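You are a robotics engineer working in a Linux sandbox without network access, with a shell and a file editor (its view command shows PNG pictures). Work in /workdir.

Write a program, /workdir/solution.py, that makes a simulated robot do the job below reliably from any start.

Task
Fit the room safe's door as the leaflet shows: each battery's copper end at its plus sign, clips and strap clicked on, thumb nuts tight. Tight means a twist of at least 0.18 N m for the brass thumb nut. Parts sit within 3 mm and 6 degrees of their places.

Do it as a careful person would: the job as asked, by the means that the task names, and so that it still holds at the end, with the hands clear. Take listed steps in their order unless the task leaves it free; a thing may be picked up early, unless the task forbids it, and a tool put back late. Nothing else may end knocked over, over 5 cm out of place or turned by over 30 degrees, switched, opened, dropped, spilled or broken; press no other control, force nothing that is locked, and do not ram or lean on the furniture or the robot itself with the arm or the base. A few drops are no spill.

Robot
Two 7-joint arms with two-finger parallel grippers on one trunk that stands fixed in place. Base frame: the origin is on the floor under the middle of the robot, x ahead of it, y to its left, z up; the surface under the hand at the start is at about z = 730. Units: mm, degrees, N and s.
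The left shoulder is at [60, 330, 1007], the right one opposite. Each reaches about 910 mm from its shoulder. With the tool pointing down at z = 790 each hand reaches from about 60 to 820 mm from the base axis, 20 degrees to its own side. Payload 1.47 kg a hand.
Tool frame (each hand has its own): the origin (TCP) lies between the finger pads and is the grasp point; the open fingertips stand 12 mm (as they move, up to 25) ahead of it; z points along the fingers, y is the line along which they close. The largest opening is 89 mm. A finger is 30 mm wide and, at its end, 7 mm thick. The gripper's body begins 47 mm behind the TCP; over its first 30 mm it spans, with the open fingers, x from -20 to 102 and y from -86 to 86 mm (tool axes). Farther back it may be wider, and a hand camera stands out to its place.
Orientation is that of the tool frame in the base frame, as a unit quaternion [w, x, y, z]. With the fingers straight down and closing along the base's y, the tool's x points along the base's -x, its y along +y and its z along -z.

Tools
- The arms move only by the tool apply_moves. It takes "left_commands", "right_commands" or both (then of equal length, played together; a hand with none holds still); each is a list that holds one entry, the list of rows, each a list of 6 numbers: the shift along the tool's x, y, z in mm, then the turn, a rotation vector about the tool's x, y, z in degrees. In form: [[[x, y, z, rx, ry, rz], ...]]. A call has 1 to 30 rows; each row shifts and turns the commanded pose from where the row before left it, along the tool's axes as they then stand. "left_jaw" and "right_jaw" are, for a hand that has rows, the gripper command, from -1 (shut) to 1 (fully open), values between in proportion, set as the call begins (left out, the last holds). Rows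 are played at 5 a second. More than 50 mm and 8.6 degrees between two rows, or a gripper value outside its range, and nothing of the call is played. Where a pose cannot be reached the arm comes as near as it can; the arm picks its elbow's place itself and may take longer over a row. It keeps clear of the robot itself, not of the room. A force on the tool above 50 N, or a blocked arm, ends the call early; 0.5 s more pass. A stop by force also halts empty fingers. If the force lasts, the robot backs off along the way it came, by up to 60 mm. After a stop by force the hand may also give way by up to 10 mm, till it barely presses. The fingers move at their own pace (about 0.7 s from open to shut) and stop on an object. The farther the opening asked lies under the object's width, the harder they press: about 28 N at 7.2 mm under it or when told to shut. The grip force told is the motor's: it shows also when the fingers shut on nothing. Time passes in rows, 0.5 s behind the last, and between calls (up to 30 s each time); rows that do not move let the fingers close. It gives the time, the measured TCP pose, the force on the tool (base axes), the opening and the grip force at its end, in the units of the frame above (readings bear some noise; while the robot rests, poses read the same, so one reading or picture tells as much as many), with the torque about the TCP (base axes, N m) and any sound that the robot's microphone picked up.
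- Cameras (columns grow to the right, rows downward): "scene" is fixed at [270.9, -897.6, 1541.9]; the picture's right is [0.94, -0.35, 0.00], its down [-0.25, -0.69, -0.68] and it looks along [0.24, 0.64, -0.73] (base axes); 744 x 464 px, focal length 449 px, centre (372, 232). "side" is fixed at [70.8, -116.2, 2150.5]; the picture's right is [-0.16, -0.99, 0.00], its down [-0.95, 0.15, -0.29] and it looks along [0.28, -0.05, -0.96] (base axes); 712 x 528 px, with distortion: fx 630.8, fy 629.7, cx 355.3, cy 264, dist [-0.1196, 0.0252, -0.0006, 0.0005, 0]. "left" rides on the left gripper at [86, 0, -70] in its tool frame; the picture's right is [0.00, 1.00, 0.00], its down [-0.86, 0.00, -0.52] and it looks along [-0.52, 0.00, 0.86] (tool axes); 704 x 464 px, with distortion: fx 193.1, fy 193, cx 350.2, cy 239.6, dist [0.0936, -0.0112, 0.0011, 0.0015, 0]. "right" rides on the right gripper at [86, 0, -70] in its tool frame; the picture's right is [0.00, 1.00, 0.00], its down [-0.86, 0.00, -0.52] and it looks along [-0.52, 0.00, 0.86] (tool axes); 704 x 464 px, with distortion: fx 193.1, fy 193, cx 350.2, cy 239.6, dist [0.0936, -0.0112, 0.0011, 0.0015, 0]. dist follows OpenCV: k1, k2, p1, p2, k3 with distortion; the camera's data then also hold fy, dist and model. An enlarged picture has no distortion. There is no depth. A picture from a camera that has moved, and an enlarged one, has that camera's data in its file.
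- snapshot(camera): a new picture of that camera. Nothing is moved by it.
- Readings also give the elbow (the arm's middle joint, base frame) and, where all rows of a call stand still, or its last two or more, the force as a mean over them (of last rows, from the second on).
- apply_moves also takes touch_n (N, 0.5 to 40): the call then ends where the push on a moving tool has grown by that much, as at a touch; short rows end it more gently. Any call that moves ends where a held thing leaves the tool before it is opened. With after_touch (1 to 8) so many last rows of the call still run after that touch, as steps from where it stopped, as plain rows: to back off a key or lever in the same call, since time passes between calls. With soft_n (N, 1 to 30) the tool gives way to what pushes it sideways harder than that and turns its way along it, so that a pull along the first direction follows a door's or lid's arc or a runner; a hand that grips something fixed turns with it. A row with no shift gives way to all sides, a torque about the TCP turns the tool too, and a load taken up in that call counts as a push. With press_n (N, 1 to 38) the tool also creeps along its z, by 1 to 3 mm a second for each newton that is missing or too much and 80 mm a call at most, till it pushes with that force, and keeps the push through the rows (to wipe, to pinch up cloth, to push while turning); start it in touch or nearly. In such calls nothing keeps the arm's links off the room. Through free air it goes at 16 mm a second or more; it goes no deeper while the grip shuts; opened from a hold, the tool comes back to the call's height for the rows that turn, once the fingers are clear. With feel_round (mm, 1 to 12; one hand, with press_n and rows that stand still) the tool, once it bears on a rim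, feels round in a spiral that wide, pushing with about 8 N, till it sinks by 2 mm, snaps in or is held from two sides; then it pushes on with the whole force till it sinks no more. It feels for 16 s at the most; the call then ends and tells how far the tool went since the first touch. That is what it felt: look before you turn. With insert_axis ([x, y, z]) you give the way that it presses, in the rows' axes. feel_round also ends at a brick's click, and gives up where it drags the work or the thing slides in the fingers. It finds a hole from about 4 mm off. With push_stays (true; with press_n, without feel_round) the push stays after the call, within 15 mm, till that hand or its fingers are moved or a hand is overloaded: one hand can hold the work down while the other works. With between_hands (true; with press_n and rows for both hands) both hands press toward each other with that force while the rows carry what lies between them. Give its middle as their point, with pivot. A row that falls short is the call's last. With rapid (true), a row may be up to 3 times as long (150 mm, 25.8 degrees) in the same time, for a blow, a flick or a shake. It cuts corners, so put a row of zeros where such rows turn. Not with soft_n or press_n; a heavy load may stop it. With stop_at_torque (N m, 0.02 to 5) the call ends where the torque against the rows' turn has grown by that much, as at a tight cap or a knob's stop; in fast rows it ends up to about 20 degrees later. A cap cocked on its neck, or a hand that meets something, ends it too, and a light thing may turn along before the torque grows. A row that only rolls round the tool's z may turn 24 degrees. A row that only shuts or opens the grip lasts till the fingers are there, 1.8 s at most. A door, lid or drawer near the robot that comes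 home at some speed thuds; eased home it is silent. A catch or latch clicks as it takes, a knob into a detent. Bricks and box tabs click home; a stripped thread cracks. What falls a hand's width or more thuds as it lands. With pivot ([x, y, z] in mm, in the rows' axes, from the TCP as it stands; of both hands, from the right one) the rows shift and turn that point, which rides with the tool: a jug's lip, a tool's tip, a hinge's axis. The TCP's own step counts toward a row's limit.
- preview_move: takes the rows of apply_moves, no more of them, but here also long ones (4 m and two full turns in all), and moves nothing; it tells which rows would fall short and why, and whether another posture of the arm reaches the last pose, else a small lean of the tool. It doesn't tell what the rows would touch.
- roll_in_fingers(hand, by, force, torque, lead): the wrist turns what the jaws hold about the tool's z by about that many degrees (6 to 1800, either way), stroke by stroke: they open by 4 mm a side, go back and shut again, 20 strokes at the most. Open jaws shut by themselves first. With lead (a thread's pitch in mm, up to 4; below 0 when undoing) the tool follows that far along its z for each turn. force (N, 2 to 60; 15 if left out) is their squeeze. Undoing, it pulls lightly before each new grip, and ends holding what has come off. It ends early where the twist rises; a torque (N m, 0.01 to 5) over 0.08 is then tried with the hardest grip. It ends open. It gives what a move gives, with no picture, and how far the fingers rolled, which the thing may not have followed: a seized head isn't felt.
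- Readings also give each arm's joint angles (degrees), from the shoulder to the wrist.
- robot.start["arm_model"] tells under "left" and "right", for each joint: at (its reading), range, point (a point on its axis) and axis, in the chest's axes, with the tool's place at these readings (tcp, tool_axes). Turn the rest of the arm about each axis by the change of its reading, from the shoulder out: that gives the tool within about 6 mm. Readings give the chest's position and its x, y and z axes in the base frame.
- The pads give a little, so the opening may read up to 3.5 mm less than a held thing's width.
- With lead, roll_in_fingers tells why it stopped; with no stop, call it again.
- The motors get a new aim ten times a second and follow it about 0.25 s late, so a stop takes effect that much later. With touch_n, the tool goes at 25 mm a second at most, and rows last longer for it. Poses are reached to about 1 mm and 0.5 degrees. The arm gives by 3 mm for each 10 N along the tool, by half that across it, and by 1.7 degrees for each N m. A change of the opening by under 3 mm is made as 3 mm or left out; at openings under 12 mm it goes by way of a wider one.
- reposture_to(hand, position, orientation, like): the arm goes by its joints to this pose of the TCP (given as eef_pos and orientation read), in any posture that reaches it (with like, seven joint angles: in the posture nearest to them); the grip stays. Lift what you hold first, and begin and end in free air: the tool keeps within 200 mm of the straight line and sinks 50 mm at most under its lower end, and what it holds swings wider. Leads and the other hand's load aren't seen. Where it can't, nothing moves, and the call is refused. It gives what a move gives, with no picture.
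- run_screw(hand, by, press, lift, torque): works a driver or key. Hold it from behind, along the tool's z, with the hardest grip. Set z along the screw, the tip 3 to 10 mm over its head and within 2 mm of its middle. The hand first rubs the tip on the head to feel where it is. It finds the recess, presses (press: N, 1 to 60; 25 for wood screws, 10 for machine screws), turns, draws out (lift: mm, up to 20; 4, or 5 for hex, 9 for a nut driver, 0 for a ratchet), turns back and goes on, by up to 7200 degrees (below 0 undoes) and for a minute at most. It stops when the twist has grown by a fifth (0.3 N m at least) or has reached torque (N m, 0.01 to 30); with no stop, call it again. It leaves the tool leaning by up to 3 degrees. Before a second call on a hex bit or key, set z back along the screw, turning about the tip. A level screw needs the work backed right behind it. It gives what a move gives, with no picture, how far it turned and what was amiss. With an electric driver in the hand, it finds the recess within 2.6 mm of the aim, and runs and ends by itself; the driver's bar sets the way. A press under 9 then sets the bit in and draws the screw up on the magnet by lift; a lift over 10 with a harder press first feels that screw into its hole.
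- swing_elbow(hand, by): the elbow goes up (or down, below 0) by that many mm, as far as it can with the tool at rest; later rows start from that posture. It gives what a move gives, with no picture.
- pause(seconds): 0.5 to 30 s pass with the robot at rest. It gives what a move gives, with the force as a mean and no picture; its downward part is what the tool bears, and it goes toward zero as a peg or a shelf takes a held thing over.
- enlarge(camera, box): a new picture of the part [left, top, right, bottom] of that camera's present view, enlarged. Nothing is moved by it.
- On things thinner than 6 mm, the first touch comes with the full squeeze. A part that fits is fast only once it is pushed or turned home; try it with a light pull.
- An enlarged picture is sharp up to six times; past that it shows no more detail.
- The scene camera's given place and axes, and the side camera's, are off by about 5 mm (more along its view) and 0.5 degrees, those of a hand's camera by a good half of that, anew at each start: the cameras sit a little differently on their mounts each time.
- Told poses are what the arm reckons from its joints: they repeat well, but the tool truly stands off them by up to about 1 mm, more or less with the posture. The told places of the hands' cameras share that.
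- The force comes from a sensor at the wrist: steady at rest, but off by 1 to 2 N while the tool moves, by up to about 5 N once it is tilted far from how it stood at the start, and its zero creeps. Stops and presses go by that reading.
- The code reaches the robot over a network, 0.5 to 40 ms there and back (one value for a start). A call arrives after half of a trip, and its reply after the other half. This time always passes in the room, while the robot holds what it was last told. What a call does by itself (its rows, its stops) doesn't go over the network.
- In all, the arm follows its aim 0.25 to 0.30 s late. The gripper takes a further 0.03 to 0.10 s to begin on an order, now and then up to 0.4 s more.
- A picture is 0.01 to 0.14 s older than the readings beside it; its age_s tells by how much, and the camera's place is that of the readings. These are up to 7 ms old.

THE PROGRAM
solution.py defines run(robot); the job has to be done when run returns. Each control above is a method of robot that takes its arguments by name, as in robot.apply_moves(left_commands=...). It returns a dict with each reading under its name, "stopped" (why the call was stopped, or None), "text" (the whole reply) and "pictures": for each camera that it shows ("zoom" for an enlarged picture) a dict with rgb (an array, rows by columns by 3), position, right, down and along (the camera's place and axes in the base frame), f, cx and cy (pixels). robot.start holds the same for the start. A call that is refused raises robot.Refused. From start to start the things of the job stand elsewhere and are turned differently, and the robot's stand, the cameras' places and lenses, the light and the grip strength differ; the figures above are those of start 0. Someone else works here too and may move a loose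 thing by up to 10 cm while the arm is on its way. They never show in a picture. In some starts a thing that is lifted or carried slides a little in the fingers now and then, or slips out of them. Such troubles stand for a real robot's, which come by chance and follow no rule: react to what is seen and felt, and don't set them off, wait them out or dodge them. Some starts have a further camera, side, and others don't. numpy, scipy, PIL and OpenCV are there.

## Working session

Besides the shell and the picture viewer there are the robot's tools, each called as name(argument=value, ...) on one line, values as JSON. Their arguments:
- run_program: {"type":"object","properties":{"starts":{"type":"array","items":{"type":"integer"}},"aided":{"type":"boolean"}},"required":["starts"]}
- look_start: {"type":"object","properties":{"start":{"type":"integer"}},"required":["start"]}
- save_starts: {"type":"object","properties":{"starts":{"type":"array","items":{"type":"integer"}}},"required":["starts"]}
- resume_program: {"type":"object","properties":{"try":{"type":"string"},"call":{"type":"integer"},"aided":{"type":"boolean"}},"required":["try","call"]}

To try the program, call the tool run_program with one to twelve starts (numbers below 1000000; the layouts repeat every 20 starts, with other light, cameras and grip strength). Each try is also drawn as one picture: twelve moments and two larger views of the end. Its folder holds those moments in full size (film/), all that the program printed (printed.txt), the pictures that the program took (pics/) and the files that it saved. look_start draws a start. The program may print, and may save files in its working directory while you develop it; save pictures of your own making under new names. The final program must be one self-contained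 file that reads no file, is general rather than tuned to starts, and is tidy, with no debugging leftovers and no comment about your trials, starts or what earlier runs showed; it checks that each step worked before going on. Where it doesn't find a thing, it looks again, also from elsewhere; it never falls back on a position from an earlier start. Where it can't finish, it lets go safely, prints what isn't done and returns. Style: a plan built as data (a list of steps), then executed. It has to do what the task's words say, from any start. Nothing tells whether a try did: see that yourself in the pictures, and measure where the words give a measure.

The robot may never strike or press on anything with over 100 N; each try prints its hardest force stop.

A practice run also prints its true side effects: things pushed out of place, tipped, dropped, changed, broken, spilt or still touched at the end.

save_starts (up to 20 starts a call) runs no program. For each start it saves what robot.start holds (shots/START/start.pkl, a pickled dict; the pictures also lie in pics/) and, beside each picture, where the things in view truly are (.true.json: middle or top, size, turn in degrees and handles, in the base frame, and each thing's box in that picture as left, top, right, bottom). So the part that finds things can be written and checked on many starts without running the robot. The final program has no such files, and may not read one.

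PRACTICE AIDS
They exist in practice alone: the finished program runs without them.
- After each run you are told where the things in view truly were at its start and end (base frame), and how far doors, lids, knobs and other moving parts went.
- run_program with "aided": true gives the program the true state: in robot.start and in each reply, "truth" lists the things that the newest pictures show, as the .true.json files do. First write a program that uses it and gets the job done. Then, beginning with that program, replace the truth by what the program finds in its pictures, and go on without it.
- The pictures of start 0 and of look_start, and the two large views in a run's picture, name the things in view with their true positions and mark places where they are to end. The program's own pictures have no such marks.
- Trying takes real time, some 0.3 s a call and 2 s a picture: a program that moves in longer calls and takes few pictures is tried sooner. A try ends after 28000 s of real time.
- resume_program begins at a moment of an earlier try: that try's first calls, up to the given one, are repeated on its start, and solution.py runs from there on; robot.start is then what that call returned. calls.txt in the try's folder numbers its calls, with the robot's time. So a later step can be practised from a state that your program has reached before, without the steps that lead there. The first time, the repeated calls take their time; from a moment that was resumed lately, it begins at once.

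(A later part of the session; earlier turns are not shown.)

```bash
cd /workdir && cat src/g_holds.py src/h_look.py
```

```text
# ---------------------------------------------------------------- choosing holds and ways

CRUISE = 60.0  # The hand and its load travel this high over the table.
RELEASE = 4.5  # The fingers open by this much to let go.
MOST_LEAN = 58.0
DETOUR = 12.0  # The cost of setting a part down on its way.


@dataclass(eq=False)
class Hold:
    """A way to hold a part: the tool's pose in the part's frame, and the opening."""
    kind: Kind
    tool: np.ndarray
    width: float
    cost: float
    centred: bool

    @property
    def lean(self):
        """How far the tool leans while the part is upright."""
        return float(slant(-self.tool[:3, 2]))

    @cached_property
    def possible(self):
        """Whether the hand meets the part with nothing but the pads."""
        part = [(self.kind.rough, np.eye(4))]
        return not (collides(fingers(self.width + 2, 14), self.tool, part, 0.2)
                    or collides(HAND_BODY, self.tool, part, 3))

    @cached_property
    def release(self):
        """The part's most upright pose over z = 0 that the hand allows, and what it is short of."""
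        axis = unit(righting(-self.tool[:3, 2]))
        for tilt in np.arange(max(0.0, self.lean - MOST_LEAN), self.lean + 5, 5):
            frame = self.kind.resting(pose(rotation=axis * tilt))
            drop = max(0.0, 1.5 - lowest(fingers(self.width, 8), frame @ self.tool))
            if drop < 8 and lowest(HAND_BODY, raised(frame, drop) @ self.tool) > 8:
                return raised(frame, drop), tilt + 4 * drop
        return np.eye(4), math.inf


@cache
def holds(kind):
    """All holds of a kind, and their tool poses and costs as arrays."""
    found = []
    for rank, grip in enumerate(kind.grips):
        for line, sense, lean in product(grip.lines, (1, -1), range(-180, 180, 10)):
            straight = -UP if abs(line[2]) < 1e-6 else np.cross(line, (1, 0, 0))
            ahead = turn(line * lean) @ straight
            tool = pose(grip.at)
            tool[:3, :3] = np.c_[np.cross(line * sense, ahead), line * sense, ahead]
            for (level, past), aside in product(enumerate(grip.past), (0, 8, -8)):
                offset = tool[:3, :3] @ (aside, 0, past - fingertip(grip.width))
                found.append(Hold(kind, shifted(tool, offset), grip.width,
                                  6 * rank + 3 * level + abs(aside) / 2, aside == 0))
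    return found, np.array([hold.tool for hold in found]), np.array([hold.cost for hold in found])


def alike(kind, frame):
    """The poses in which a thing looks as it does in this one."""
    period = kind.period or 30
    return [frame @ flat(0, 0, 0, turns * period) for turns in range(round(360 / period))]


def backed(tool, distance):
    return shifted(tool, -tool[:3, 2] * distance)


def strain(arm, tools):
    """How awkward each of an array of tool poses is for an arm; infinite if out of the question."""
    lean, slack = slant(-tools[..., :3, 2]), arm.chain.slack(tools)
    twist = np.abs(arm.chain.wrist_turn(tools))
    cost = (lean / 2 + 30 * np.abs(tools[..., 2, 1]) + np.maximum(np.abs(slack - 255) - 195, 0) / 5
            + np.maximum(twist / 60, (twist - 125) / 2))
    return np.where((lean > MOST_LEAN) | (twist > 152) | (slack < 0), np.inf, cost)


@dataclass(eq=False)
class Move:
    """A plan to take a part, with the fingers opened by play beyond it, to a pose."""
    arm: Arm
    part: Thing
    hold: Hold
    play: float
    goal: np.ndarray
    cost: float
    to_seat: bool


class Planner:
    """Chooses how to hold parts and which ways to go, clear of what is on the table."""

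    def __init__(self, bench, arms):
        self.bench, self.arms = bench, arms

    def has_room(self, arm, tool, width, play, gap, but=None):
        """Whether an arm can bring its fingers to a pose, opened by play beyond a width."""
        shape, solids = fingers(width, play), self.bench.solids(but)
        return (lowest(shape, tool) > TABLE + min(gap, 1.0) and lowest(HAND_BODY, tool) > TABLE + 7
                and self.clears_leaflet(tool, width + play, 8)
                and not collides(shape, tool, solids, gap) and not collides(HAND_BODY, tool, solids, 5)
                and arm.reaches(tool, self.cruising(backed(tool, 28))))

    def clears_leaflet(self, tool, width, gap, load=None):
        leaflet = [thing.solid for thing in [self.bench.leaflet] if thing]
        return not (collides(HAND_BODY, tool, leaflet, gap)
                    or collides(fingers(round(width)), tool, leaflet, gap - 4)
                    or load and collides(load.kind.rough, tool @ load.frame, leaflet, gap - 4))

    def play_to_take(self, arm, part, frame, hold):
        """How far beyond the part's width the fingers can open to take it; 0 if they can't."""
        best = 0
        for play, gap in ((5, 0.7), (9, 1.0), (14, 2.5)):
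            if not (self.has_room(arm, frame @ hold.tool, hold.width, play, gap, part) and hold.possible):
                break
            best = play
        return best

    def cheapest(self, part, frame, further, suits, finish):
        """The cheapest Move of a part from a pose, or None.

        further(arm) bounds from below what each hold adds to the cost after the pick, suits(arm, hold)
        is a first sieve, and finish(arm, hold) gives the goal and what else it costs, or None.
        """
        all_holds, tools, own_costs = holds(part.kind)
        options, best = [], None
        for arm in self.arms:
            costs = own_costs + strain(arm, frame @ tools) + further(arm)
            options += [(costs[i], arm, all_holds[i]) for i in np.flatnonzero(np.isfinite(costs))]
        for cost, arm, hold in sorted(options, key=lambda option: option[0]):
            if best and cost >= best.cost:
                break
            play = suits(arm, hold) and self.play_to_take(arm, part, frame, hold)
            ending = play and finish(arm, hold)
            if ending:
                move = Move(arm, part, hold, play, ending[0], cost + ending[1] + (14 - play) / 2, suits is finish)
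                best = move if not best or move.cost < best.cost else best
        return best

    def direct(self, part, seat, most_lean):
        """A function that gives the best Move of a part from any pose to its seat, or None."""
        seats, tools = np.array(alike(part.kind, seat)), holds(part.kind)[1]

        @cache
        def further(arm):
            placing = 2 * strain(arm, seats[:, None] @ tools).min(0)
            return np.where(slant(-tools[:, :3, 2]) > most_lean + 0.1, np.inf, placing)

        @cache
        def finish(arm, hold):
            costs = strain(arm, seats @ hold.tool)
            for i in np.argsort(costs)[:np.isfinite(costs).sum() * (hold.centred or most_lean > 0)]:
                if self.has_room(arm, seats[i] @ hold.tool, hold.width, RELEASE, 0.3, part):
                    return seats[i], 2 * (costs[i] - costs.min())
            return None

        return lambda frame: self.cheapest(part, frame, further, finish, finish)

    def ferry(self, part, direct):
        """The best Move that sets a part down so that a direct one can follow; or None."""
        lean, tries = slant(-holds(part.kind)[1][:, :3, 2]), iter(range(150))

        def suits(arm, hold):
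            return hold.release[1] <= max(40, part.tilt - 55)

        def finish(arm, hold):
            rest, shortfall = hold.release
            for frame, _, _ in zip(self.places(arm, part, rest, hold.tool, hold.width), range(20), tries):
                follows = direct(settled(part.kind, frame))
                if follows:
                    return frame, DETOUR + follows.cost + 2 * (shortfall - max(hold.lean - MOST_LEAN, 0))
            return None

        return self.cheapest(part, part.frame, lambda arm: lean / 2 + 2 * np.maximum(lean - MOST_LEAN, 0),
                             suits, finish)

    def choose(self, parts, seat, most_lean):
        """The best next Move toward having one of some parts in a seat, or None."""
        directs = {part: self.direct(part, seat, most_lean) for part in parts}
        moves = [move for part in parts if (move := directs[part](part.frame))]
        if all(move.cost > 2 * DETOUR for move in moves):
            moves += [move for part in parts if (move := self.ferry(part, directs[part]))]
        return min(moves, key=lambda move: move.cost, default=None)

    def places(self, arm, part, rest, tool, width):
        """Free poses on the table for a held part, handy ones first. The tool is in its frame."""
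        spots = self.bench.free_spots(min(part.kind.size + 15, 35), part)
        frames = np.array([flat(x, y, TABLE, yaw) @ rest for x, y in spots for yaw in range(0, 360, 45)])
        stretch = np.linalg.norm(frames[:, :2, 3] - self.arms[-1].chain.shoulder[:2], axis=1)
        costs = (strain(arm, frames @ tool) + np.maximum(stretch - 600, 0) / 8
                 + np.linalg.norm(frames[:, :3, 3] - part.middle, axis=1) / 40)
        solids, tried = self.bench.solids(part), Counter()
        for i in np.argsort(costs)[:np.isfinite(costs).sum()]:
            patch = tuple(frames[i, :2, 3] // 60)
            if (tried[patch] < 2 and not collides(part.kind.rough, frames[i], solids, 15)
                    and self.clears_leaflet(frames[i] @ tool, width, 30)
                    and self.has_room(arm, frames[i] @ tool, width, 10, 5, part)):
                tried[patch] += 1
                yield frames[i]

    def views(self, point, distance):
        """Arms and tool poses whose cameras look at a point from so far, the handiest first."""
        options = []
        for arm, yaw, pitch in product(self.arms, range(0, 360, 30), (-12, -28, 24)):
            tool = lens_pose(point + turn(lean_toward(yaw, pitch)) @ UP * distance, yaw, pitch)
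            options.append((float(strain(arm, tool)) + 4 * arm.parked, arm, tool))
        for cost, arm, tool in sorted(options, key=lambda option: option[0]):
            if math.isfinite(cost) and self.has_room(arm, tool, 60, 0, 10):
                yield arm, tool

    @staticmethod
    def cruising(tool, load=None):
        """A pose, raised if need be till the hand and its load clear everything low."""
        low = min(lowest(fingers(20), tool), lowest(HAND_BODY, tool),
                  lowest(load.kind.rough, tool @ load.frame) if load else math.inf)
        return raised(tool, max(0.0, TABLE + CRUISE - low))

    def route(self, arm, goal):
        """Poses that lead to a goal: up, across (round the leaflet if need be) and down."""
        first, last = self.cruising(arm.aim, arm.load), self.cruising(goal, arm.load)
        away, width = np.array([-1.0, 0, 0]), arm.read("width")
        for gap, (out, back) in product((20, 6, 0), sorted(product((0, 70, 150, 260), repeat=2), key=sum)):
            way = [first, shifted(first, away * out), shifted(last, away * back), last]
            legs = [tool for a, b in zip(way, way[1:]) for tool in arm.between(a, b, 25)]
            legs = [tool for tool in legs if not (np.allclose(tool, first) or np.allclose(tool, last))]
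            if all(self.clears_leaflet(tool, width, gap, arm.load) and arm.reaches(tool) for tool in legs):
                way = [arm.aim, *way, goal]
                return [b for a, b in zip(way, way[1:]) if not np.allclose(a, b, atol=1e-3)] or [goal]
        raise Trouble("there is no free way")

    def park(self, arm):
        if not arm.parked:
            self.go_by_way(arm, arm.berth)

    def go_by_way(self, arm, goal, **options):
        """Follow a route. To and from the berth it leads high, over whatever stands next door."""
        if arm.parked or goal is arm.berth:
            low = goal if arm.parked else arm.aim
            high = raised(low, max(0.0, arm.berth[2, 3] - 120 - low[2, 3]))
            if arm.reaches(high):
                arm.go(*self.route(arm, high), **options)
        arm.go(*self.route(arm, goal), step=36 if arm.load else 48, **options)

    def travel(self, arm, goal, **options):
        """Bring an arm to a pose through free air, with the other one out of its way."""
        for other in self.arms:
            if other is not arm:
                self.park(other)
        self.go_by_way(arm, goal, **options)


# ---------------------------------------------------------------- looking

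# Where the cameras look over the table from: arm, the camera's place, yaw and pitch.
SURVEYS = (
    ((0, (570, 150, 1190), 0, 19), (0, (450, 150, 1190), 0, 0), (1, (570, -600, 1190), 0, 19),
     (1, (450, -600, 1190), 0, 0), (1, (450, -230, 1190), 0, 0), (1, (570, -230, 1190), 0, 19)),
    ((0, (360, 230, 1170), 30, 0), (0, (620, 200, 1170), 0, 8), (0, (520, 20, 1170), -30, 0),
     (1, (370, -130, 1170), 30, 0), (1, (500, -400, 1170), 0, 0), (1, (640, -520, 1170), 0, 12),
     (1, (400, -720, 1170), -40, 0)))
SLOTS = (33, 11, -11, -33)


def outline_of(kind, frame):
    return carry(frame, kind.rough.hull[::5])


def pad_frame(tool, width):
    """An upright frame between the fingertips, with its y along the line on which they close."""
    return flat(*carry(tool, (0, 0, fingertip(width) - 3)), heading(tool[:3, 1]) + 90)


class Lookout:
    """Takes the pictures that keep the bench up to date."""

    def __init__(self, bench, planner):
        self.bench, self.planner = bench, planner

    def survey(self, views, fallen=False):
        """Look over the whole table."""
        bench, pictures = self.bench, []
        for side, eye, yaw, pitch in views:
            arm = self.planner.arms[side]
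            self.planner.travel(arm, lens_pose(eye, yaw, pitch), width=89)
            if not arm.calibrated:
                arm.calibrate()
                arm.set_width(89)
            pictures.append(arm.look())
        bench.find_fixtures(pictures)
        bench.review(pictures)
        bench.find_parts(pictures, fallen)
        note("survey", [(t.kind.name, t.middle[:2].round(), round(t.score, 2)) for t in bench.fixtures() + bench.loose])  #dev

    def pictures_of(self, point, radius, count):
        """Pictures of all that is within a radius of a point, each from another direction."""
        sights, hand = [], None
        rim = point + np.array([bearing(angle) for angle in range(0, 360, 45)]) * radius
        for arm, tool in self.planner.views(point, max(190, 1.9 * radius)):
            sight = unit(point - carry(tool, CAMERA_IN_TOOL[:3, 3]))
            if hand in (None, arm) and all(sight @ other < 0.85 for other in sights):
                self.planner.travel(arm, tool, width=89)
                hand, sights = arm, sights + [sight]
                yield arm.look_at(rim, 0)
                if len(sights) == count:
                    return
        if not sights:
            raise Trouble("there is no place to look from")

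    def search(self, kind, point, radius):
        """Look for a part within a radius of a point, however it may lie."""
        point = np.array([*point[:2], TABLE + 12])
        pictures = list(self.pictures_of(point, radius + kind.size, 2))
        record("search", pictures, kind, pose(point), radius)  #dev
        self.bench.review(pictures)
        return self.bench.identify(kind, pictures, point, radius)

    def find(self, kind, point):
        """Find a part that isn't known to lie anywhere: near a point first, then all over."""
        bench = self.bench

        def guesses():
            guess = point is not None and self.search(kind, point, 115)
            if guess:
                yield guess.middle
            for views in SURVEYS:
                self.survey(views, fallen=True)
                for thing in [thing for thing in bench.loose if thing.kind is kind]:
                    bench.loose.remove(thing)
                    yield thing.middle
                for x in (-75, 75):
                    guess = self.search(kind, carry(bench.door.frame, (x, 0, 0)), 100)
                    if guess:
                        yield guess.middle

        for place in guesses():
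            part = self.search(kind, place, 20)
            if part:
                bench.loose.append(part)
                return part
        raise Lost(f"no {kind.name} is to be found")

    def see_door(self, picture, shift=2.0, others=()):
        """Fit the door to a near picture, most exactly where the camera looks."""
        bench = self.bench
        middle = picture.on_table(np.array(picture.rgb.shape[1::-1]) / 2)
        others = [*bench.solids(bench.door), *others]
        frame, score = fit(DOOR.shape, bench.door.frame, [picture], (shift, shift, 1.5, 0.3, 0.3, shift / 4),
                           others, pose(middle))
        note("  door", round(score, 2), (inverse(bench.door.frame) @ frame)[:3, 3], turn_of(inverse(bench.door.frame) @ frame), frame[2, 3].round(2))  #dev
        record("door", [picture], DOOR, frame)  #dev
        if score < 0.35:
            raise DoorMoved("the door isn't where it was")
        bench.move_door(turned_about(middle, righting(frame[:3, 2]), frame))

    def read_plus_signs(self):
        """For each battery slot, the yaw in the door's frame that points to its yellow plus."""
        yellow = Counter()
        for picture in self.pictures_of(carry(self.bench.door.frame, (-100, 0, 8)), 65, 3):
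            self.see_door(picture, 7)
            for slot, side in product(SLOTS, (1, -1)):
                patch = [(-110 + side * x, slot + y, 7.4)
                         for x in np.arange(13, 20, 0.4) for y in np.arange(-2.6, 2.7, 0.4)]
                colours = np.log(sample(picture.rgb, picture.project(carry(self.bench.door.frame, patch))) + 8.0)
                yellow[slot] += side * np.percentile(colours[:, 0] - colours[:, 2], 90)
            note("  plus", dict(yellow))  #dev
            if all(abs(yellow[slot]) > 0.3 for slot in SLOTS):
                return {slot: 0 if yellow[slot] > 0 else 180 for slot in SLOTS}
        raise Trouble("the plus signs can't be read")

    def see_part(self, arm, part):
        """Look from near at a part that is about to be taken, and note exactly where it lies."""
        kind, others = part.kind, self.bench.near(part.middle, 120, part)
        picture = arm.look_at(outline_of(kind, part.frame), 22)
        start = part.frame  #dev
        part.refit([picture], (3, 3, 1.5, 3, 3, 7) if part.perched else (7, 7, 0.8, 0.3, 0.3, 7), others)
        note("  see", kind.name, round(part.score, 2), (inverse(start) @ part.frame)[:3, 3], turn_of(inverse(start) @ part.frame))  #dev
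        record("see", [picture], kind, part.frame)  #dev
        if part.score < 0.42:
            raise Trouble(f"the {kind.name} isn't where it was")

    def see_grip(self, arm, part):
        """Note how a part sits in the fingers that have just closed on it."""
        kind = part.kind
        picture = arm.look_at(outline_of(kind, part.frame), 8)
        pads = pad_frame(picture.tool, arm.grip)
        tilting = 6 if part.perched or part.tilt > 10 else 0.5
        frame, score = fit(kind.shape, part.frame, [picture], (1, 3, 0.8, tilting, tilting, min(4, kind.period)),
                           self.bench.near(part.middle, 100), pads)
        note("  held", round(score, 2), "moved", (inverse(pads) @ frame)[:3, 3] - (inverse(pads) @ part.frame)[:3, 3], turn_of(inverse(part.frame) @ frame))  #dev
        record("held", [picture], kind, frame)  #dev
        if score < 0.38:
            raise Trouble(f"the {kind.name} doesn't sit in the fingers as it should")
        arm.load = Thing(kind, inverse(picture.tool) @ frame, score)

    def see_load(self, arm, margin):
        """Note how the load sits now; gives the picture, and whether it still sits square."""
        load = arm.load
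        picture = arm.look_at(outline_of(load.kind, arm.measured() @ load.frame), margin)
        frame = picture.tool @ load.frame
        # The freer a fit, the better it has to be to count: it is steady, has sagged or has tilted.
        steady, sagged, tilted = (
            fit(load.kind.shape, frame, [picture], leeway, pivot=pad_frame(picture.tool, arm.grip))
            for leeway in ((0.3,) * 6, (0.5, 0.3, 7, 0.3, 0.5, min(6, load.kind.period)), (7, 1, 7, 2, 16, 3)))
        choice = np.argmax((steady[1], sagged[1] - 0.12, tilted[1] - 0.28))
        seen, score = ((frame, steady[1]), sagged, tilted)[choice]
        load.frame = inverse(picture.tool) @ seen
        note("  load", round(steady[1], 2), round(sagged[1], 2), round(tilted[1], 2), choice, (inverse(frame) @ seen)[:3, 3], turn_of(inverse(frame) @ seen), arm.read("width"))  #dev
        record("load", [picture], load.kind, seen)  #dev
        return picture, choice < 2 and score > 0.35

    def is_seated(self, picture, kind, seat):
        """Whether a picture shows a part in its seat, which is given in the door's frame."""
        bench = self.bench
        self.see_door(picture, 3, [(kind.rough, bench.door.frame @ seat)])
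        seat = bench.door.frame @ seat
        frame, score = fit(kind.shape, seat, [picture], (2, 2, 3, 3, 3, min(5, kind.period / 2)), bench.solids())
        off = inverse(seat) @ frame
        note("  seated", round(score, 2), off[:3, 3], turn_of(off))  #dev
        record("seated", [picture], kind, frame)  #dev
        return score > 0.4 and in_place(kind, off)


def in_place(kind, off):
    """Whether a part that is so far off its seat is near enough."""
    spin = wrap(heading(off[:3, 0]), kind.period) if kind.period > 90 else 0
    return np.linalg.norm(carry(off, kind.middle) - kind.middle) < 2.7 and math.hypot(slant(off[:3, 2]), spin) < 5.5
```

```bash
cd /workdir && cat src/i_work.py; cat x_dev.py x_drop.py s4.py dev.py ed.py rep.py
```

```text
# ---------------------------------------------------------------- the work

@dataclass(frozen=True)
class Step:
    """One part to fit."""
    name: str
    kind: Kind
    seat: tuple  # x, y, z and yaw in the door's frame. With no yaw, the plus sign tells it.
    lead: float  # So far over its seat the part may first meet something.
    finish: str = "rest"
    stand: float = 0.0  # So far over its seat it stands when it is to be finished.


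PLAN = [
    Step("first locking bar", BAR, (113.5, 48, 9, 0), 18.5),
    Step("second locking bar", BAR, (113.5, -48, 9, 0), 18.5),
    Step("first clip", CLIP, (123, 48, 17.8, 0), 10, "click"),
    Step("second clip", CLIP, (123, -48, 17.8, 0), 10, "click"),
    Step("yoke", YOKE, (71.6, 0, 27, 0), 12.5),
    Step("key barrel", BARREL, (-52, 72, 5, 0), 9),
    Step("motor", MOTOR, (-8.8, 34, 5, 0), 5),
    Step("small gear", SMALL_GEAR, (20, -33, 7, 6), 18),
    Step("large gear", LARGE_GEAR, (20, 4, 7.6, 0), 17.5),
    Step("circuit board", BOARD, (-34, -50, 11, 0), 7),
    *(Step(f"battery {n}", BATTERY, (-110, slot, 7.4, None), 9.5, "drop", 4.4)
      for n, slot in enumerate(SLOTS, 1)),
    Step("battery strap", STRAP, (-110, 0, 13.6, 0), 9, "click", 1.0),
    Step("gear bridge", BRIDGE, (20, 0, 27, 0), 13.5),
    Step("first thumb nut", NUT, (20, 72, 31, 0), 9.5, "screw", 6.4),
    Step("second thumb nut", NUT, (20, -72, 31, 0), 9.5, "screw", 6.4),
]
LEAN_TO_FINISH = {"rest": 40, "drop": 30, "click": 10, "screw": 0}
TIGHT = 0.3  # N m
ATTEMPTS = 7


class Fitter:
    """Carries out a plan, with whichever hand suits each part."""

    def __init__(self, robot, plan):
        self.plan = plan
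        self.arms = [Arm(robot, "left"), Arm(robot, "right")]
        self.bench = Bench(Counter(step.kind for step in plan))
        self.planner = Planner(self.bench, self.arms)
        self.lookout = Lookout(self.bench, self.planner)
        self.plus = None
        self.last_seen = None  # Where the part in work was when its exact pose was lost.
        self.finished = set()  # Steps whose part was let go in its seat.
        self.door_known = False

    def seat_of(self, step):
        """A step's seat in the door's frame."""
        x, y, z, yaw = step.seat
        return flat(x, y, z, self.plus[y] if yaw is None else yaw)

    # Taking and leaving

    def take(self, move):
        arm, part, hold = move.arm, move.part, move.hold
        self.bench.loose.remove(part)
        self.last_seen = part.middle
        hover = self.planner.cruising(backed(part.frame @ hold.tool, 28))
        self.planner.travel(arm, hover, width=hold.width + move.play)
        arm.lift_elbow()
        self.lookout.see_part(arm, part)
        tool = part.frame @ hold.tool
        arm.go(backed(tool, 28))
        if arm.move(tool, step=5, touch_n=6) and np.linalg.norm(arm.aim[:3, 3] - tool[:3, 3]) > 2:
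            raise Trouble(f"the fingers met something on their way to the {part.kind.name}")
        arm.grip = hold.width
        arm.set_width(hold.width - 10)
        note("  grip", hold.width, move.play, arm.read("width"), arm.read("grip_force"), arm.read("contact_force"), arm.read("joint angles"))  #dev
        if not arm.holding or arm.read("width") > hold.width + 2.5:
            raise Trouble(f"the fingers didn't close on the {part.kind.name}")
        self.lookout.see_grip(arm, part)

    def lift(self, arm):
        """Lift the load gently out of what it may be caught in; tells whether it came free."""
        return not arm.move(raised(arm.aim, 20), step=3, touch_n=12)

    def let_go(self, arm, play):
        """Open the fingers by play and draw them clear."""
        arm.load, self.last_seen = None, carry(arm.measured(), (0, 0, 20))
        arm.set_width(max(arm.read("width"), arm.grip) + play)
        self.draw_back(arm)

    def draw_back(self, arm):
        back = backed(arm.aim, 28)
        arm.go(back, self.planner.cruising(back), step=20)

    def set_down(self, arm, frame):
        """Leave the load on the table at a pose; tells whether the place was free."""
        kind, tool = arm.load.kind, frame @ inverse(arm.load.frame)
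        rests = slant(frame[:3, 2]) < 1 and lowest(kind.rough, frame) < TABLE + 0.5
        self.planner.travel(arm, raised(tool, 32))
        if not arm.move(raised(tool, 8), step=5, touch_n=5):
            arm.move(raised(tool, -5 * rests), step=1.5, touch_n=3)
        if not arm.holding:
            raise Trouble(f"the {kind.name} has slipped out")
        if arm.aim[2, 3] > tool[2, 3] + 8:
            return False
        self.let_go(arm, 8)
        if rests:
            self.bench.loose.append(Thing(kind, frame))
            self.last_seen = None
        return True

    def free_hand(self, arm):
        """After a trouble: set down what the hand still holds, and get it clear."""
        if arm.load and arm.holding and (arm.aim[2, 3] > TABLE + 110 or self.lift(arm)):
            kind = arm.load.kind
            arm.go(self.planner.cruising(arm.aim, arm.load))
            self.lookout.see_load(arm, 15)
            hold = Hold(kind, inverse(arm.load.frame), arm.grip, 0, False)
            part = Thing(kind, arm.aim @ arm.load.frame)
            for frame in islice(self.planner.places(arm, part, hold.release[0], hold.tool, arm.grip), 0, 12, 3):
                if self.set_down(arm, frame):
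                    return
            raise Trouble(f"there is no place for the {kind.name}")
        if arm.load or lowest(fingers(20), arm.aim) < TABLE + CRUISE - 10:
            self.let_go(arm, 6 * (arm.read("width") < arm.grip + 3))

    # Fitting

    def line_up(self, arm, step, seat):
        """Bring the load exactly over a seat, given in the door's frame, by pictures of both."""
        def over(height):
            return raised(self.bench.door.frame @ seat, height) @ inverse(arm.load.frame)

        self.planner.travel(arm, self.planner.cruising(over(step.lead + 10), arm.load))
        for looks in range(4):
            picture, square = self.lookout.see_load(arm, 25)
            if not square:
                raise Trouble(f"the {step.kind.name} has slid in the fingers")
            self.lookout.see_door(picture, 2 if looks else 4, [(step.kind.rough, picture.tool @ arm.load.frame)])
            goal = over(step.lead + 4)
            miss = np.abs(outline_of(step.kind, goal @ arm.load.frame)
                          - outline_of(step.kind, picture.tool @ arm.load.frame)).max()
            note("  line", round(miss, 2))  #dev
            arm.go(goal, step=25)
            if looks and miss < 2:
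                return
        raise Trouble(f"the {step.kind.name} won't line up")

    def lower(self, arm, step, seat):
        """Lower the load into its seat, feeling for it if it meets a rim; tells whether it is in."""
        tool = raised(self.bench.door.frame @ seat, step.stand) @ inverse(arm.load.frame)
        inside = tool[2, 3] + np.clip(0.55 * (step.lead - step.stand), 1.8, 4.0)
        arm.heard = ""
        arm.move(raised(tool, 0 if step.finish == "drop" else -4), step=2, touch_n=6)
        note("  down", arm.measured()[:3, 3] - tool[:3, 3], arm.read("contact_force"), arm.heard)  #dev
        if arm.holding and arm.measured()[2, 3] > inside:
            arm.feel_round(3, 10)
            note("  felt", arm.measured()[:3, 3] - tool[:3, 3], arm.read("contact_force"), [l for l in arm.reading["text"].splitlines() if not l.startswith(("left", "right", "chest"))])  #dev
        if not arm.holding:
            raise Trouble(f"the {step.kind.name} has slipped out")
        return arm.measured()[2, 3] < inside

    def click(self, arm, step):
        """Push harder and harder till the part snaps on; then try it with a light pull."""
        bottom = raised(arm.aim, -14)
        for force in (12, 15, 18, 21, 24, 28):
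            if "snap" not in arm.heard:
                arm.move(bottom, step=1, touch_n=force)
                note("  push", force, arm.measured()[:3, 3] - bottom[:3, 3] - (0, 0, 14), arm.read("contact_force"), arm.heard)  #dev
        here = arm.aim  #dev
        fast = arm.move(raised(arm.aim, 5), step=0.5, touch_n=3.5)
        note("  pull", fast, arm.measured()[:3, 3] - here[:3, 3], arm.read("contact_force"), arm.heard)  #dev
        if not (fast and arm.holding):
            raise Trouble(f"the {step.kind.name} didn't click on")

    def screw(self, arm, step):
        """Run a nut down its stud till the twist has risen to tight."""
        arm.load, wrist, stopped = None, arm.read("joint angles")[6], None
        for _ in range(5):
            if not stopped:
                stopped = arm.call("roll_in_fingers", hand=arm.name, by=1800, force=15, torque=TIGHT, lead=1.0)
                note("  roll", stopped, arm.reading.get("fingers rolled"), arm.read("eef_pos"), arm.read("joint angles"), arm.heard)  #dev
        arm.roll(wrist - arm.read("joint angles")[6])
        if "torque" not in (stopped or ""):
            raise Trouble(f"the {step.kind.name} didn't get tight ({stopped or 'it goes on turning'})")

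    def insert(self, move, step):
        """Take a part to its seat, fasten it and let it go."""
        arm, door = move.arm, self.bench.door
        seat = inverse(door.frame) @ raised(move.goal, -step.stand)
        begun = move.part.perched and apart(move.part.frame, move.goal) < 2.5 and move.part.tilt < 6
        self.take(move)
        if begun:
            seat = min(alike(step.kind, seat), key=lambda frame: np.linalg.norm(door.frame @ frame - move.part.frame))
        elif move.part.perched and not self.lift(arm):
            raise Trouble(f"the {step.kind.name} is caught")
        if not (begun and self.lower(arm, step, seat)):
            for _ in range(3):
                self.line_up(arm, step, seat)
                if self.lower(arm, step, seat):
                    break
                if not self.lift(arm):
                    raise Trouble(f"the {step.kind.name} is caught")
            else:
                raise Trouble(f"the {step.kind.name} doesn't go in")
        if step.finish in ("click", "screw"):
            getattr(self, step.finish)(arm, step)
        self.finished.add(step)
        self.let_go(arm, 0 if step.finish == "screw" else RELEASE - 1)
        picture = arm.look_at(outline_of(step.kind, door.frame @ seat), 25)
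        if not self.lookout.is_seated(picture, step.kind, seat):
            raise Trouble(f"the {step.kind.name} doesn't look seated")
        self.tick_off(step)

    def tick_off(self, step):
        self.bench.fitted[step] = Thing(step.kind, self.bench.door.frame @ self.seat_of(step))
        self.last_seen = None

    # Keeping track

    def find_door(self):
        """Look over the table till the door and the leaflet are found, and read the plus signs."""
        bench = self.bench
        for views in SURVEYS:
            self.lookout.survey(views)
            if bench.door and bench.leaflet and (self.plus or not bench.lacking()):
                break
        if not (bench.door and bench.leaflet):
            raise Lost("the door and the leaflet aren't both to be found")
        self.plus = self.plus or self.lookout.read_plus_signs()
        self.door_known = True

    def looks_seated(self, step):
        seat = self.seat_of(step)
        middle = carry(self.bench.door.frame @ seat, step.kind.middle)
        return any(self.lookout.is_seated(picture, step.kind, seat)
                   for picture in self.lookout.pictures_of(middle, step.kind.size + 25, 2))

    def carry_out(self, step):
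        """Get a step done, from whatever state an earlier attempt has left."""
        bench = self.bench
        for arm in self.arms:
            self.free_hand(arm)
        if not self.door_known:
            self.find_door()
        if step in self.finished and self.looks_seated(step):
            return self.tick_off(step)
        self.finished.discard(step)
        for _ in range(5):
            parts = [part for part in bench.loose if part.kind is step.kind]
            if self.last_seen is not None or not parts:
                parts, self.last_seen = [self.lookout.find(step.kind, self.last_seen)], None
            seat = raised(bench.door.frame @ self.seat_of(step), step.stand)
            move = self.planner.choose(parts, seat, LEAN_TO_FINISH[step.finish])
            if not move:
                self.last_seen = parts[0].middle
                bench.loose.remove(parts[0])
                raise Trouble(f"there is no way to take the {step.kind.name}")
            note(" direct" if move.to_seat else " ferry", move.arm.name, move.hold.width, round(move.hold.lean), move.play, round(move.cost, 1), move.goal[:3, 3], slant(move.goal[:3, 2]))  #dev
            if move.to_seat:
                return self.insert(move, step)
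            self.ferry(move)
        raise Trouble(f"the {step.kind.name} won't come to lie so that it can be fitted")

    def ferry(self, move):
        """Take a part and set it down where, or how, it is better to take."""
        arm = move.arm
        self.take(move)
        if move.part.perched and not self.lift(arm):
            raise Trouble(f"the {move.part.kind.name} is caught")
        self.planner.travel(arm, self.planner.cruising(move.goal @ inverse(arm.load.frame), arm.load))
        self.lookout.see_load(arm, 15)
        if not self.set_down(arm, move.goal):
            raise Trouble(f"something lies where the {move.part.kind.name} was to go")

    def work(self):
        """Do the steps in their order; returns those that aren't done."""
        for arm in self.arms:
            arm.go(raised(arm.aim, max(0.0, arm.berth[2, 3] - arm.aim[2, 3])))
            arm.reposture(arm.berth)
        troubles = Counter()
        while (left := [step for step in self.plan if step not in self.bench.fitted]) and troubles[left[0]] < ATTEMPTS:
            try:
                note("STEP", left[0].name, max(arm.reading["time"] for arm in self.arms))  #dev
                self.carry_out(left[0])
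            except Trouble as trouble:
                print(f"{left[0].name}: {trouble}")
                troubles[left[0]] += ATTEMPTS // 2 + 1 if isinstance(trouble, Lost) else 1
                self.door_known &= not isinstance(trouble, DoorMoved)
        return left

    def withdraw(self):
        for arm in self.arms:
            try:
                self.free_hand(arm)
                self.planner.park(arm)
            except Trouble as trouble:
                print(f"The {arm.name} hand isn't parked: {trouble}")


def run(robot):
    fitter = Fitter(robot, PLAN)
    left = fitter.work()
    fitter.withdraw()
    print("Not done: " + ", ".join(step.name for step in left) if left else "The safe's door is fitted.")
import pickle, traceback, time
LOG=[]; NPIC=[0]
np.set_printoptions(precision=2,suppress=True,linewidth=200,legacy='1.25')
def note(*w): print(*w)
def record(tag,pictures,kind,frame,radius=0):
    B=FITTER[0].bench
    LOG.append(dict(tag=tag,n=pictures[0].n,ns=[p.n for p in pictures],kind=kind.name,frame=frame.copy(),radius=radius,things=[(t.kind.name,t.frame.copy()) for t in B.fixtures()+B.loose],fitted=[(s.name,t.frame.copy()) for s,t in B.fitted.items()]))
    pickle.dump(LOG,open('log.pkl','wb'))
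def keep(p,data,self):
    NPIC[0]+=1; p.n=NPIC[0]; p.w=self.read('width')
    d={k:v for k,v in data.items() if k!='rgb'}; d.update(mount=self.mount,width=p.w,hand=self.name,aim=self.aim,table=p.table,jpg=cv2.imencode('.png',data['rgb'])[1]); pickle.dump(d,open(f'p{p.n}.pkl','wb'))
    print('  [p%d]'%p.n,end='')
FITTER=[]
_init=Fitter.__init__
def init(self,*a): _init(self,*a); FITTER[:]=[self]
Fitter.__init__=init
_run=run
def run(robot):
    try: _run(robot)
    except Exception: print(traceback.format_exc())
    import resource; print('MEM',resource.getrusage(resource.RUSAGE_SELF).ru_maxrss//1024,'MB cpu',round(time.process_time()))
    print('\n'*1500)
import random
RNG=random.Random(); DROPPED=Counter(); TRUTH=[[]]
PDROP,PDOOR=0.5,0.4
_gbw=Planner.go_by_way
def gbw(self,arm,goal,**o):
    f=FITTER[0]; step=[s for s in f.plan if s not in f.bench.fitted][:1]
    if arm.load and step and not DROPPED[step[0]]:
        DROPPED[step[0]]=1
        if RNG.random()<PDROP:
            way=self.route(arm,goal); poses=[t for a,b in zip([arm.aim,*way],way) for t in arm.between(a,b,36)]
            k=len(poses)-1 if RNG.random()<PDOOR else RNG.randrange(0,len(poses))
            if k: arm.play(poses[:k])
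            print('DROP',arm.load.kind.name,'at',(inverse(f.bench.door.frame)@arm.aim@arm.load.frame)[:3,3])
            arm.play(poses[k:k+2],width=arm.grip+5); arm.set_width(arm.grip-10)
            raise Trouble('practice drop')
    _gbw(self,arm,goal,**o)
Planner.go_by_way=gbw
_find=Lookout.find
def find(self,kind,point):
    try: part=_find(self,kind,point); print('FOUND',kind.name,round(part.score,2),part.middle,'tilt',round(part.tilt),'door',(inverse(self.bench.door.frame)@pose(part.middle))[:3,3]); return part
    finally:
        nm={'clip':'guide clip','motor':'worm motor','battery':'double-a battery'}.get(kind.name,kind.name)
        t=FITTER[0].arms[0].robot.enlarge(camera='scene',box=[0,0,744,464]).get('truth') or []
        if isinstance(t,dict): t=t.get('things',[])
        print('TRUE',[(x['centre'],x.get('size')) for x in t if x['name']==nm])
Lookout.find=find
_work=Fitter.work
def work(self):
    RNG.seed(int(sum(self.arms[0].read('eef_pos'))*10+self.arms[0].lens['f']*100))
    while True:
        left=_work(self)
        if not left: return left
        print('GIVE UP',left[0].name)
        try:
            for a in self.arms: self.free_hand(a)
        except Trouble as t: print(t)
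        self.bench.fitted[left[0]]=Thing(left[0].kind,flat(3000,0,0)); self.last_seen=None
        self.bench.wanted[left[0].kind]-=0
        try:
            for a in self.arms: self.planner.park(a)
        except Trouble as t: print(t)
Fitter.work=work
from dev import *
import time
STEPS={s.name:s for s in PLAN}
def bench_of(e):
    B=Bench(Counter(s.kind for s in PLAN))
    for n,f in e['things']:
        t=Thing(KN[n],f.copy())
        if n=='door': B.door=t
        elif n=='leaflet': B.leaflet=t
        elif n=='battery rack': B.rack=t
        else: B.loose.append(t)
    for n,f in e['fitted']: B.fitted[STEPS[n]]=Thing(STEPS[n].kind,f.copy())
    return B
def entry(a):
    r,n=a.split(':'); run='runs/%s_start%s'%tuple(r.split('/'))
    e=[e for e in ld(run+'/log.pkl') if e['tag']=='search' and e['n']==int(n)][0]
    return run,e,bench_of(e),[getpic(run,n) for n in e['ns']]
def crop(p,t,S=230):
    im=overlay(p,[(t.kind.shape,t.frame)]) if t.score>0 else overlay(p,[]); c=p.project(t.middle); h=int(max(40,(t.kind.size+8)/p.pixel_at(t.middle)))
    im=cv2.copyMakeBorder(im,600,600,600,600,0); x,y=np.clip(c,0,704).astype(int)+600
    return cv2.resize(im[y-h:y+h,x-h:x+h],(S,S),interpolation=cv2.INTER_AREA)
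NEAR='016/3:16,27,58,64,71,77,84,110,121,185,211,279,336,371,390,401,425,439 016/6:29,45,58,67,78,149,214,225,241 016/1:16,47,73,107 016/2:21,53,79,90 017/1:91 017/5:50'
WIDE='016/3:14,25,56,62,69,75,82,108,119,183,209,277,334,369,388,399,423,437 016/6:27,43,56,65,76,147,212,223,239 016/1:14,45,71,105 016/2:19,51,77,88 017/1:89'
def expand(s): return [a.split(':')[0]+':'+n for a in s.split() for n in a.split(':')[1].split(',')]
if __name__=='__main__':
    L=expand({'near':NEAR,'wide':WIDE}.get(sys.argv[1],' '.join(sys.argv[1:])))
    from multiprocessing import Pool
    def one(a):
        import io,contextlib
        run,e,B,P=entry(a); kind=KN[e['kind']]; t0=time.process_time(); out=io.StringIO()
        with contextlib.redirect_stdout(out): t=B.identify(kind,P,e['frame'][:3,3],e['radius'])
        t=t or Thing(kind,e['frame'])
        return a,'%s %.0fs %s'%(a,time.process_time()-t0,out.getvalue().strip().replace('array','').replace('identify','')),[crop(p,t,175) for p in P[:2]],'%s %.2f t%d'%(a[1:],t.score,t.tilt),t.frame
    ims=[];lab=[];res={}
    with Pool(2) as pool:
        for a,txt,im,l,f in pool.imap(one,L): print(txt[:170],flush=True); ims.append(np.hstack(im)); lab.append(l); res[a]=f
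    tile(ims,4,labels=lab); pickle.dump(res,open('tmp/s4.pkl','wb'))
import glob,pickle,sys,os
_src=open('/workdir/src/head.py').read()+''.join(open(f).read() for f in sorted(glob.glob('/workdir/src/[a-z]_*.py')))
exec(compile(_src,'/workdir/solution.py','exec'))
np.set_printoptions(precision=2,suppress=True,linewidth=170)
def ld(f): return pickle.load(open(f if f.endswith('.pkl') else f+'.pkl','rb'))
def ortho(pic,frame,xr,yr,z,s=4,grid=10):
    xs=np.arange(xr[0],xr[1],1/s); ys=np.arange(yr[1],yr[0],-1/s)
    X,Y=np.meshgrid(xs,ys); P=carry(frame,np.dstack([X,Y,X*0+z]))
    im=sample(pic.rgb,pic.project(P))[:,:,::-1].copy()
    im=(255*(im/255.)**0.7).astype(np.uint8); o=im.copy()
    for x in range(-(-xr[0]//grid)*grid,xr[1],grid):
        u=int((x-xr[0])*s); cv2.line(o,(u,0),(u,im.shape[0]),(0,255,255) if x%50 else (0,0,255),1)
    for y in range(-(-yr[0]//grid)*grid,yr[1],grid):
        v=int((yr[1]-y)*s); cv2.line(o,(0,v),(im.shape[1],v),(0,255,255) if y%50 else (0,0,255),1)
    im=cv2.addWeighted(im,.75,o,.25,0)
    for x in range(-(-xr[0]//grid)*grid,xr[1],grid): cv2.putText(im,str(x),(int((x-xr[0])*s)-8,10),0,.33,(255,255,255),1)
    for y in range(-(-yr[0]//grid)*grid,yr[1],grid): cv2.putText(im,str(y),(0,int((yr[1]-y)*s)+3),0,.33,(255,255,255),1)
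    return im
def overlay(pic,items,k=1,gamma=.7,im=None):
    if im is None: im=cv2.resize((255*(pic.rgb[:,:,::-1]/255.)**gamma).astype(np.uint8),None,fx=k,fy=k,interpolation=cv2.INTER_CUBIC)
    for i,it in enumerate(items):
        P,T,W=pic.contour(it[0],it[1],it[2] if len(it)>2 else ())
        for u,v in (pic.project(P)+.5)*k-.5: cv2.circle(im,(int(u*16),int(v*16)),12,[(0,255,0),(255,0,255),(0,0,255),(255,255,0)][i%4],-1,cv2.LINE_AA,4)
    return im
def tile(ims,cols,out='/workdir/tmp/m.png',labels=None):
    H=max(i.shape[0] for i in ims); W=max(i.shape[1] for i in ims); rows=-(-len(ims)//cols)
    M=np.zeros((rows*H,cols*W,3),np.uint8)
    for k,im in enumerate(ims):
        M[k//cols*H:k//cols*H+im.shape[0],k%cols*W:k%cols*W+im.shape[1]]=im
        if labels: cv2.putText(M,str(labels[k]),(k%cols*W+3,k//cols*H+14),0,.45,(0,255,255),1)
    cv2.imwrite(out,M)
KN={k.name:k for k in list(globals().values()) if isinstance(k,Kind)}
@cache
def tables(run,hand):
    T=[]
    for n in range(1,11):
        d=ld(f'{run}/p{n}.pkl')
        if d['hand']==hand and d['width']>80: T.append(table_colour(cv2.imdecode(d['jpg'],-1)))
    return np.median(T,axis=0)
def getpic(run,n,screens=True):
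    d=ld(f'{run}/p{n}.pkl'); d['rgb']=cv2.imdecode(d['jpg'],-1)
    if d.get('bgr'): d['rgb']=d['rgb'][:,:,::-1].copy()
    p=Picture(d,d['mount'],[fingers(round(d['width']))] if screens else [],d['table'] if 'table' in d else tables(run,d['hand'])); p.w=d['width']; p.n=n; return p
def show(run,sel,cols=2,k=1,raw=False):
    L=ld(f'{run}/log.pkl'); ims=[]; lab=[]
    for i in sel:
        e=L[i]; p=getpic(run,e['n']); im=overlay(p,[] if raw else [(KN[e['kind']].shape,e['frame'])]); ims.append(cv2.resize(im,None,fx=k,fy=k,interpolation=cv2.INTER_AREA)); lab.append(f"{i} {e['tag']} {e['kind']} p{e['n']}")
    tile(ims,cols,labels=lab)
def note(*w): print(*w)
def record(*a): pass
def sub(p,*pairs):
    p='/workdir/src/'+p; s=open(p).read()
    for a,b in zip(pairs[::2],pairs[1::2]):
        assert s.count(a)==1,(p,a,s.count(a))
        s=s.replace(a,b)
    open(p,'w').write(s)
def between(p,start,end,new):
    p='/workdir/src/'+p; s=open(p).read(); i=s.index(start); j=s.index(end,i) if end else len(s)
    open(p,'w').write(s[:i]+new+s[j:])
import sys,re,glob
for d in sorted(glob.glob(f'runs/{sys.argv[1]}_start*'),key=lambda s:int(s.split('start')[1])):
    if len(sys.argv)>2 and d.split('start')[1] not in sys.argv[2:]: continue
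    print('==',d); step=''
    for l in open(d+'/printed.txt'):
        l=re.sub(r'\s*\[p\d+\]','',l.rstrip()).strip()
        if not l: continue
        w=l.split()[0]; v=[float(x) for x in re.findall(r'-?\d+\.?\d*(?:e-?\d+)?',l)]
        bad=False
        if w=='STEP': step=l[5:]
        elif w=='down': bad=abs(v[2])>1.5 or max(map(abs,v[:2]))>1.3
        elif w=='seated': bad=v[0]<0.52 or max(map(abs,v[1:4]))>1.3 or max(map(abs,v[4:6]))>2.5
        elif w=='door': bad=v[0]<0.5 or max(map(abs,v[1:3]))>2.2
        elif w=='see': bad=v[0]<0.55 or max(map(abs,v[1:3]))>5.5
        elif w=='held': bad=v[0]<0.5 or max(map(abs,v[1:4]))>2.2
        elif w=='load': bad=max(v[:3])<0.5 or v[3]>0
        elif w=='grip': bad=abs(v[2]-v[0])>2
        elif w=='pull': bad='snap' not in l or 'None' in l
        elif w=='direct': bad=v[1]>25 or v[2]<9
        elif w in('push','roll','line','plus','elbow','survey'): pass
        else: bad=True
        if bad: print('  ',step[:24].ljust(24),l[:230])
```

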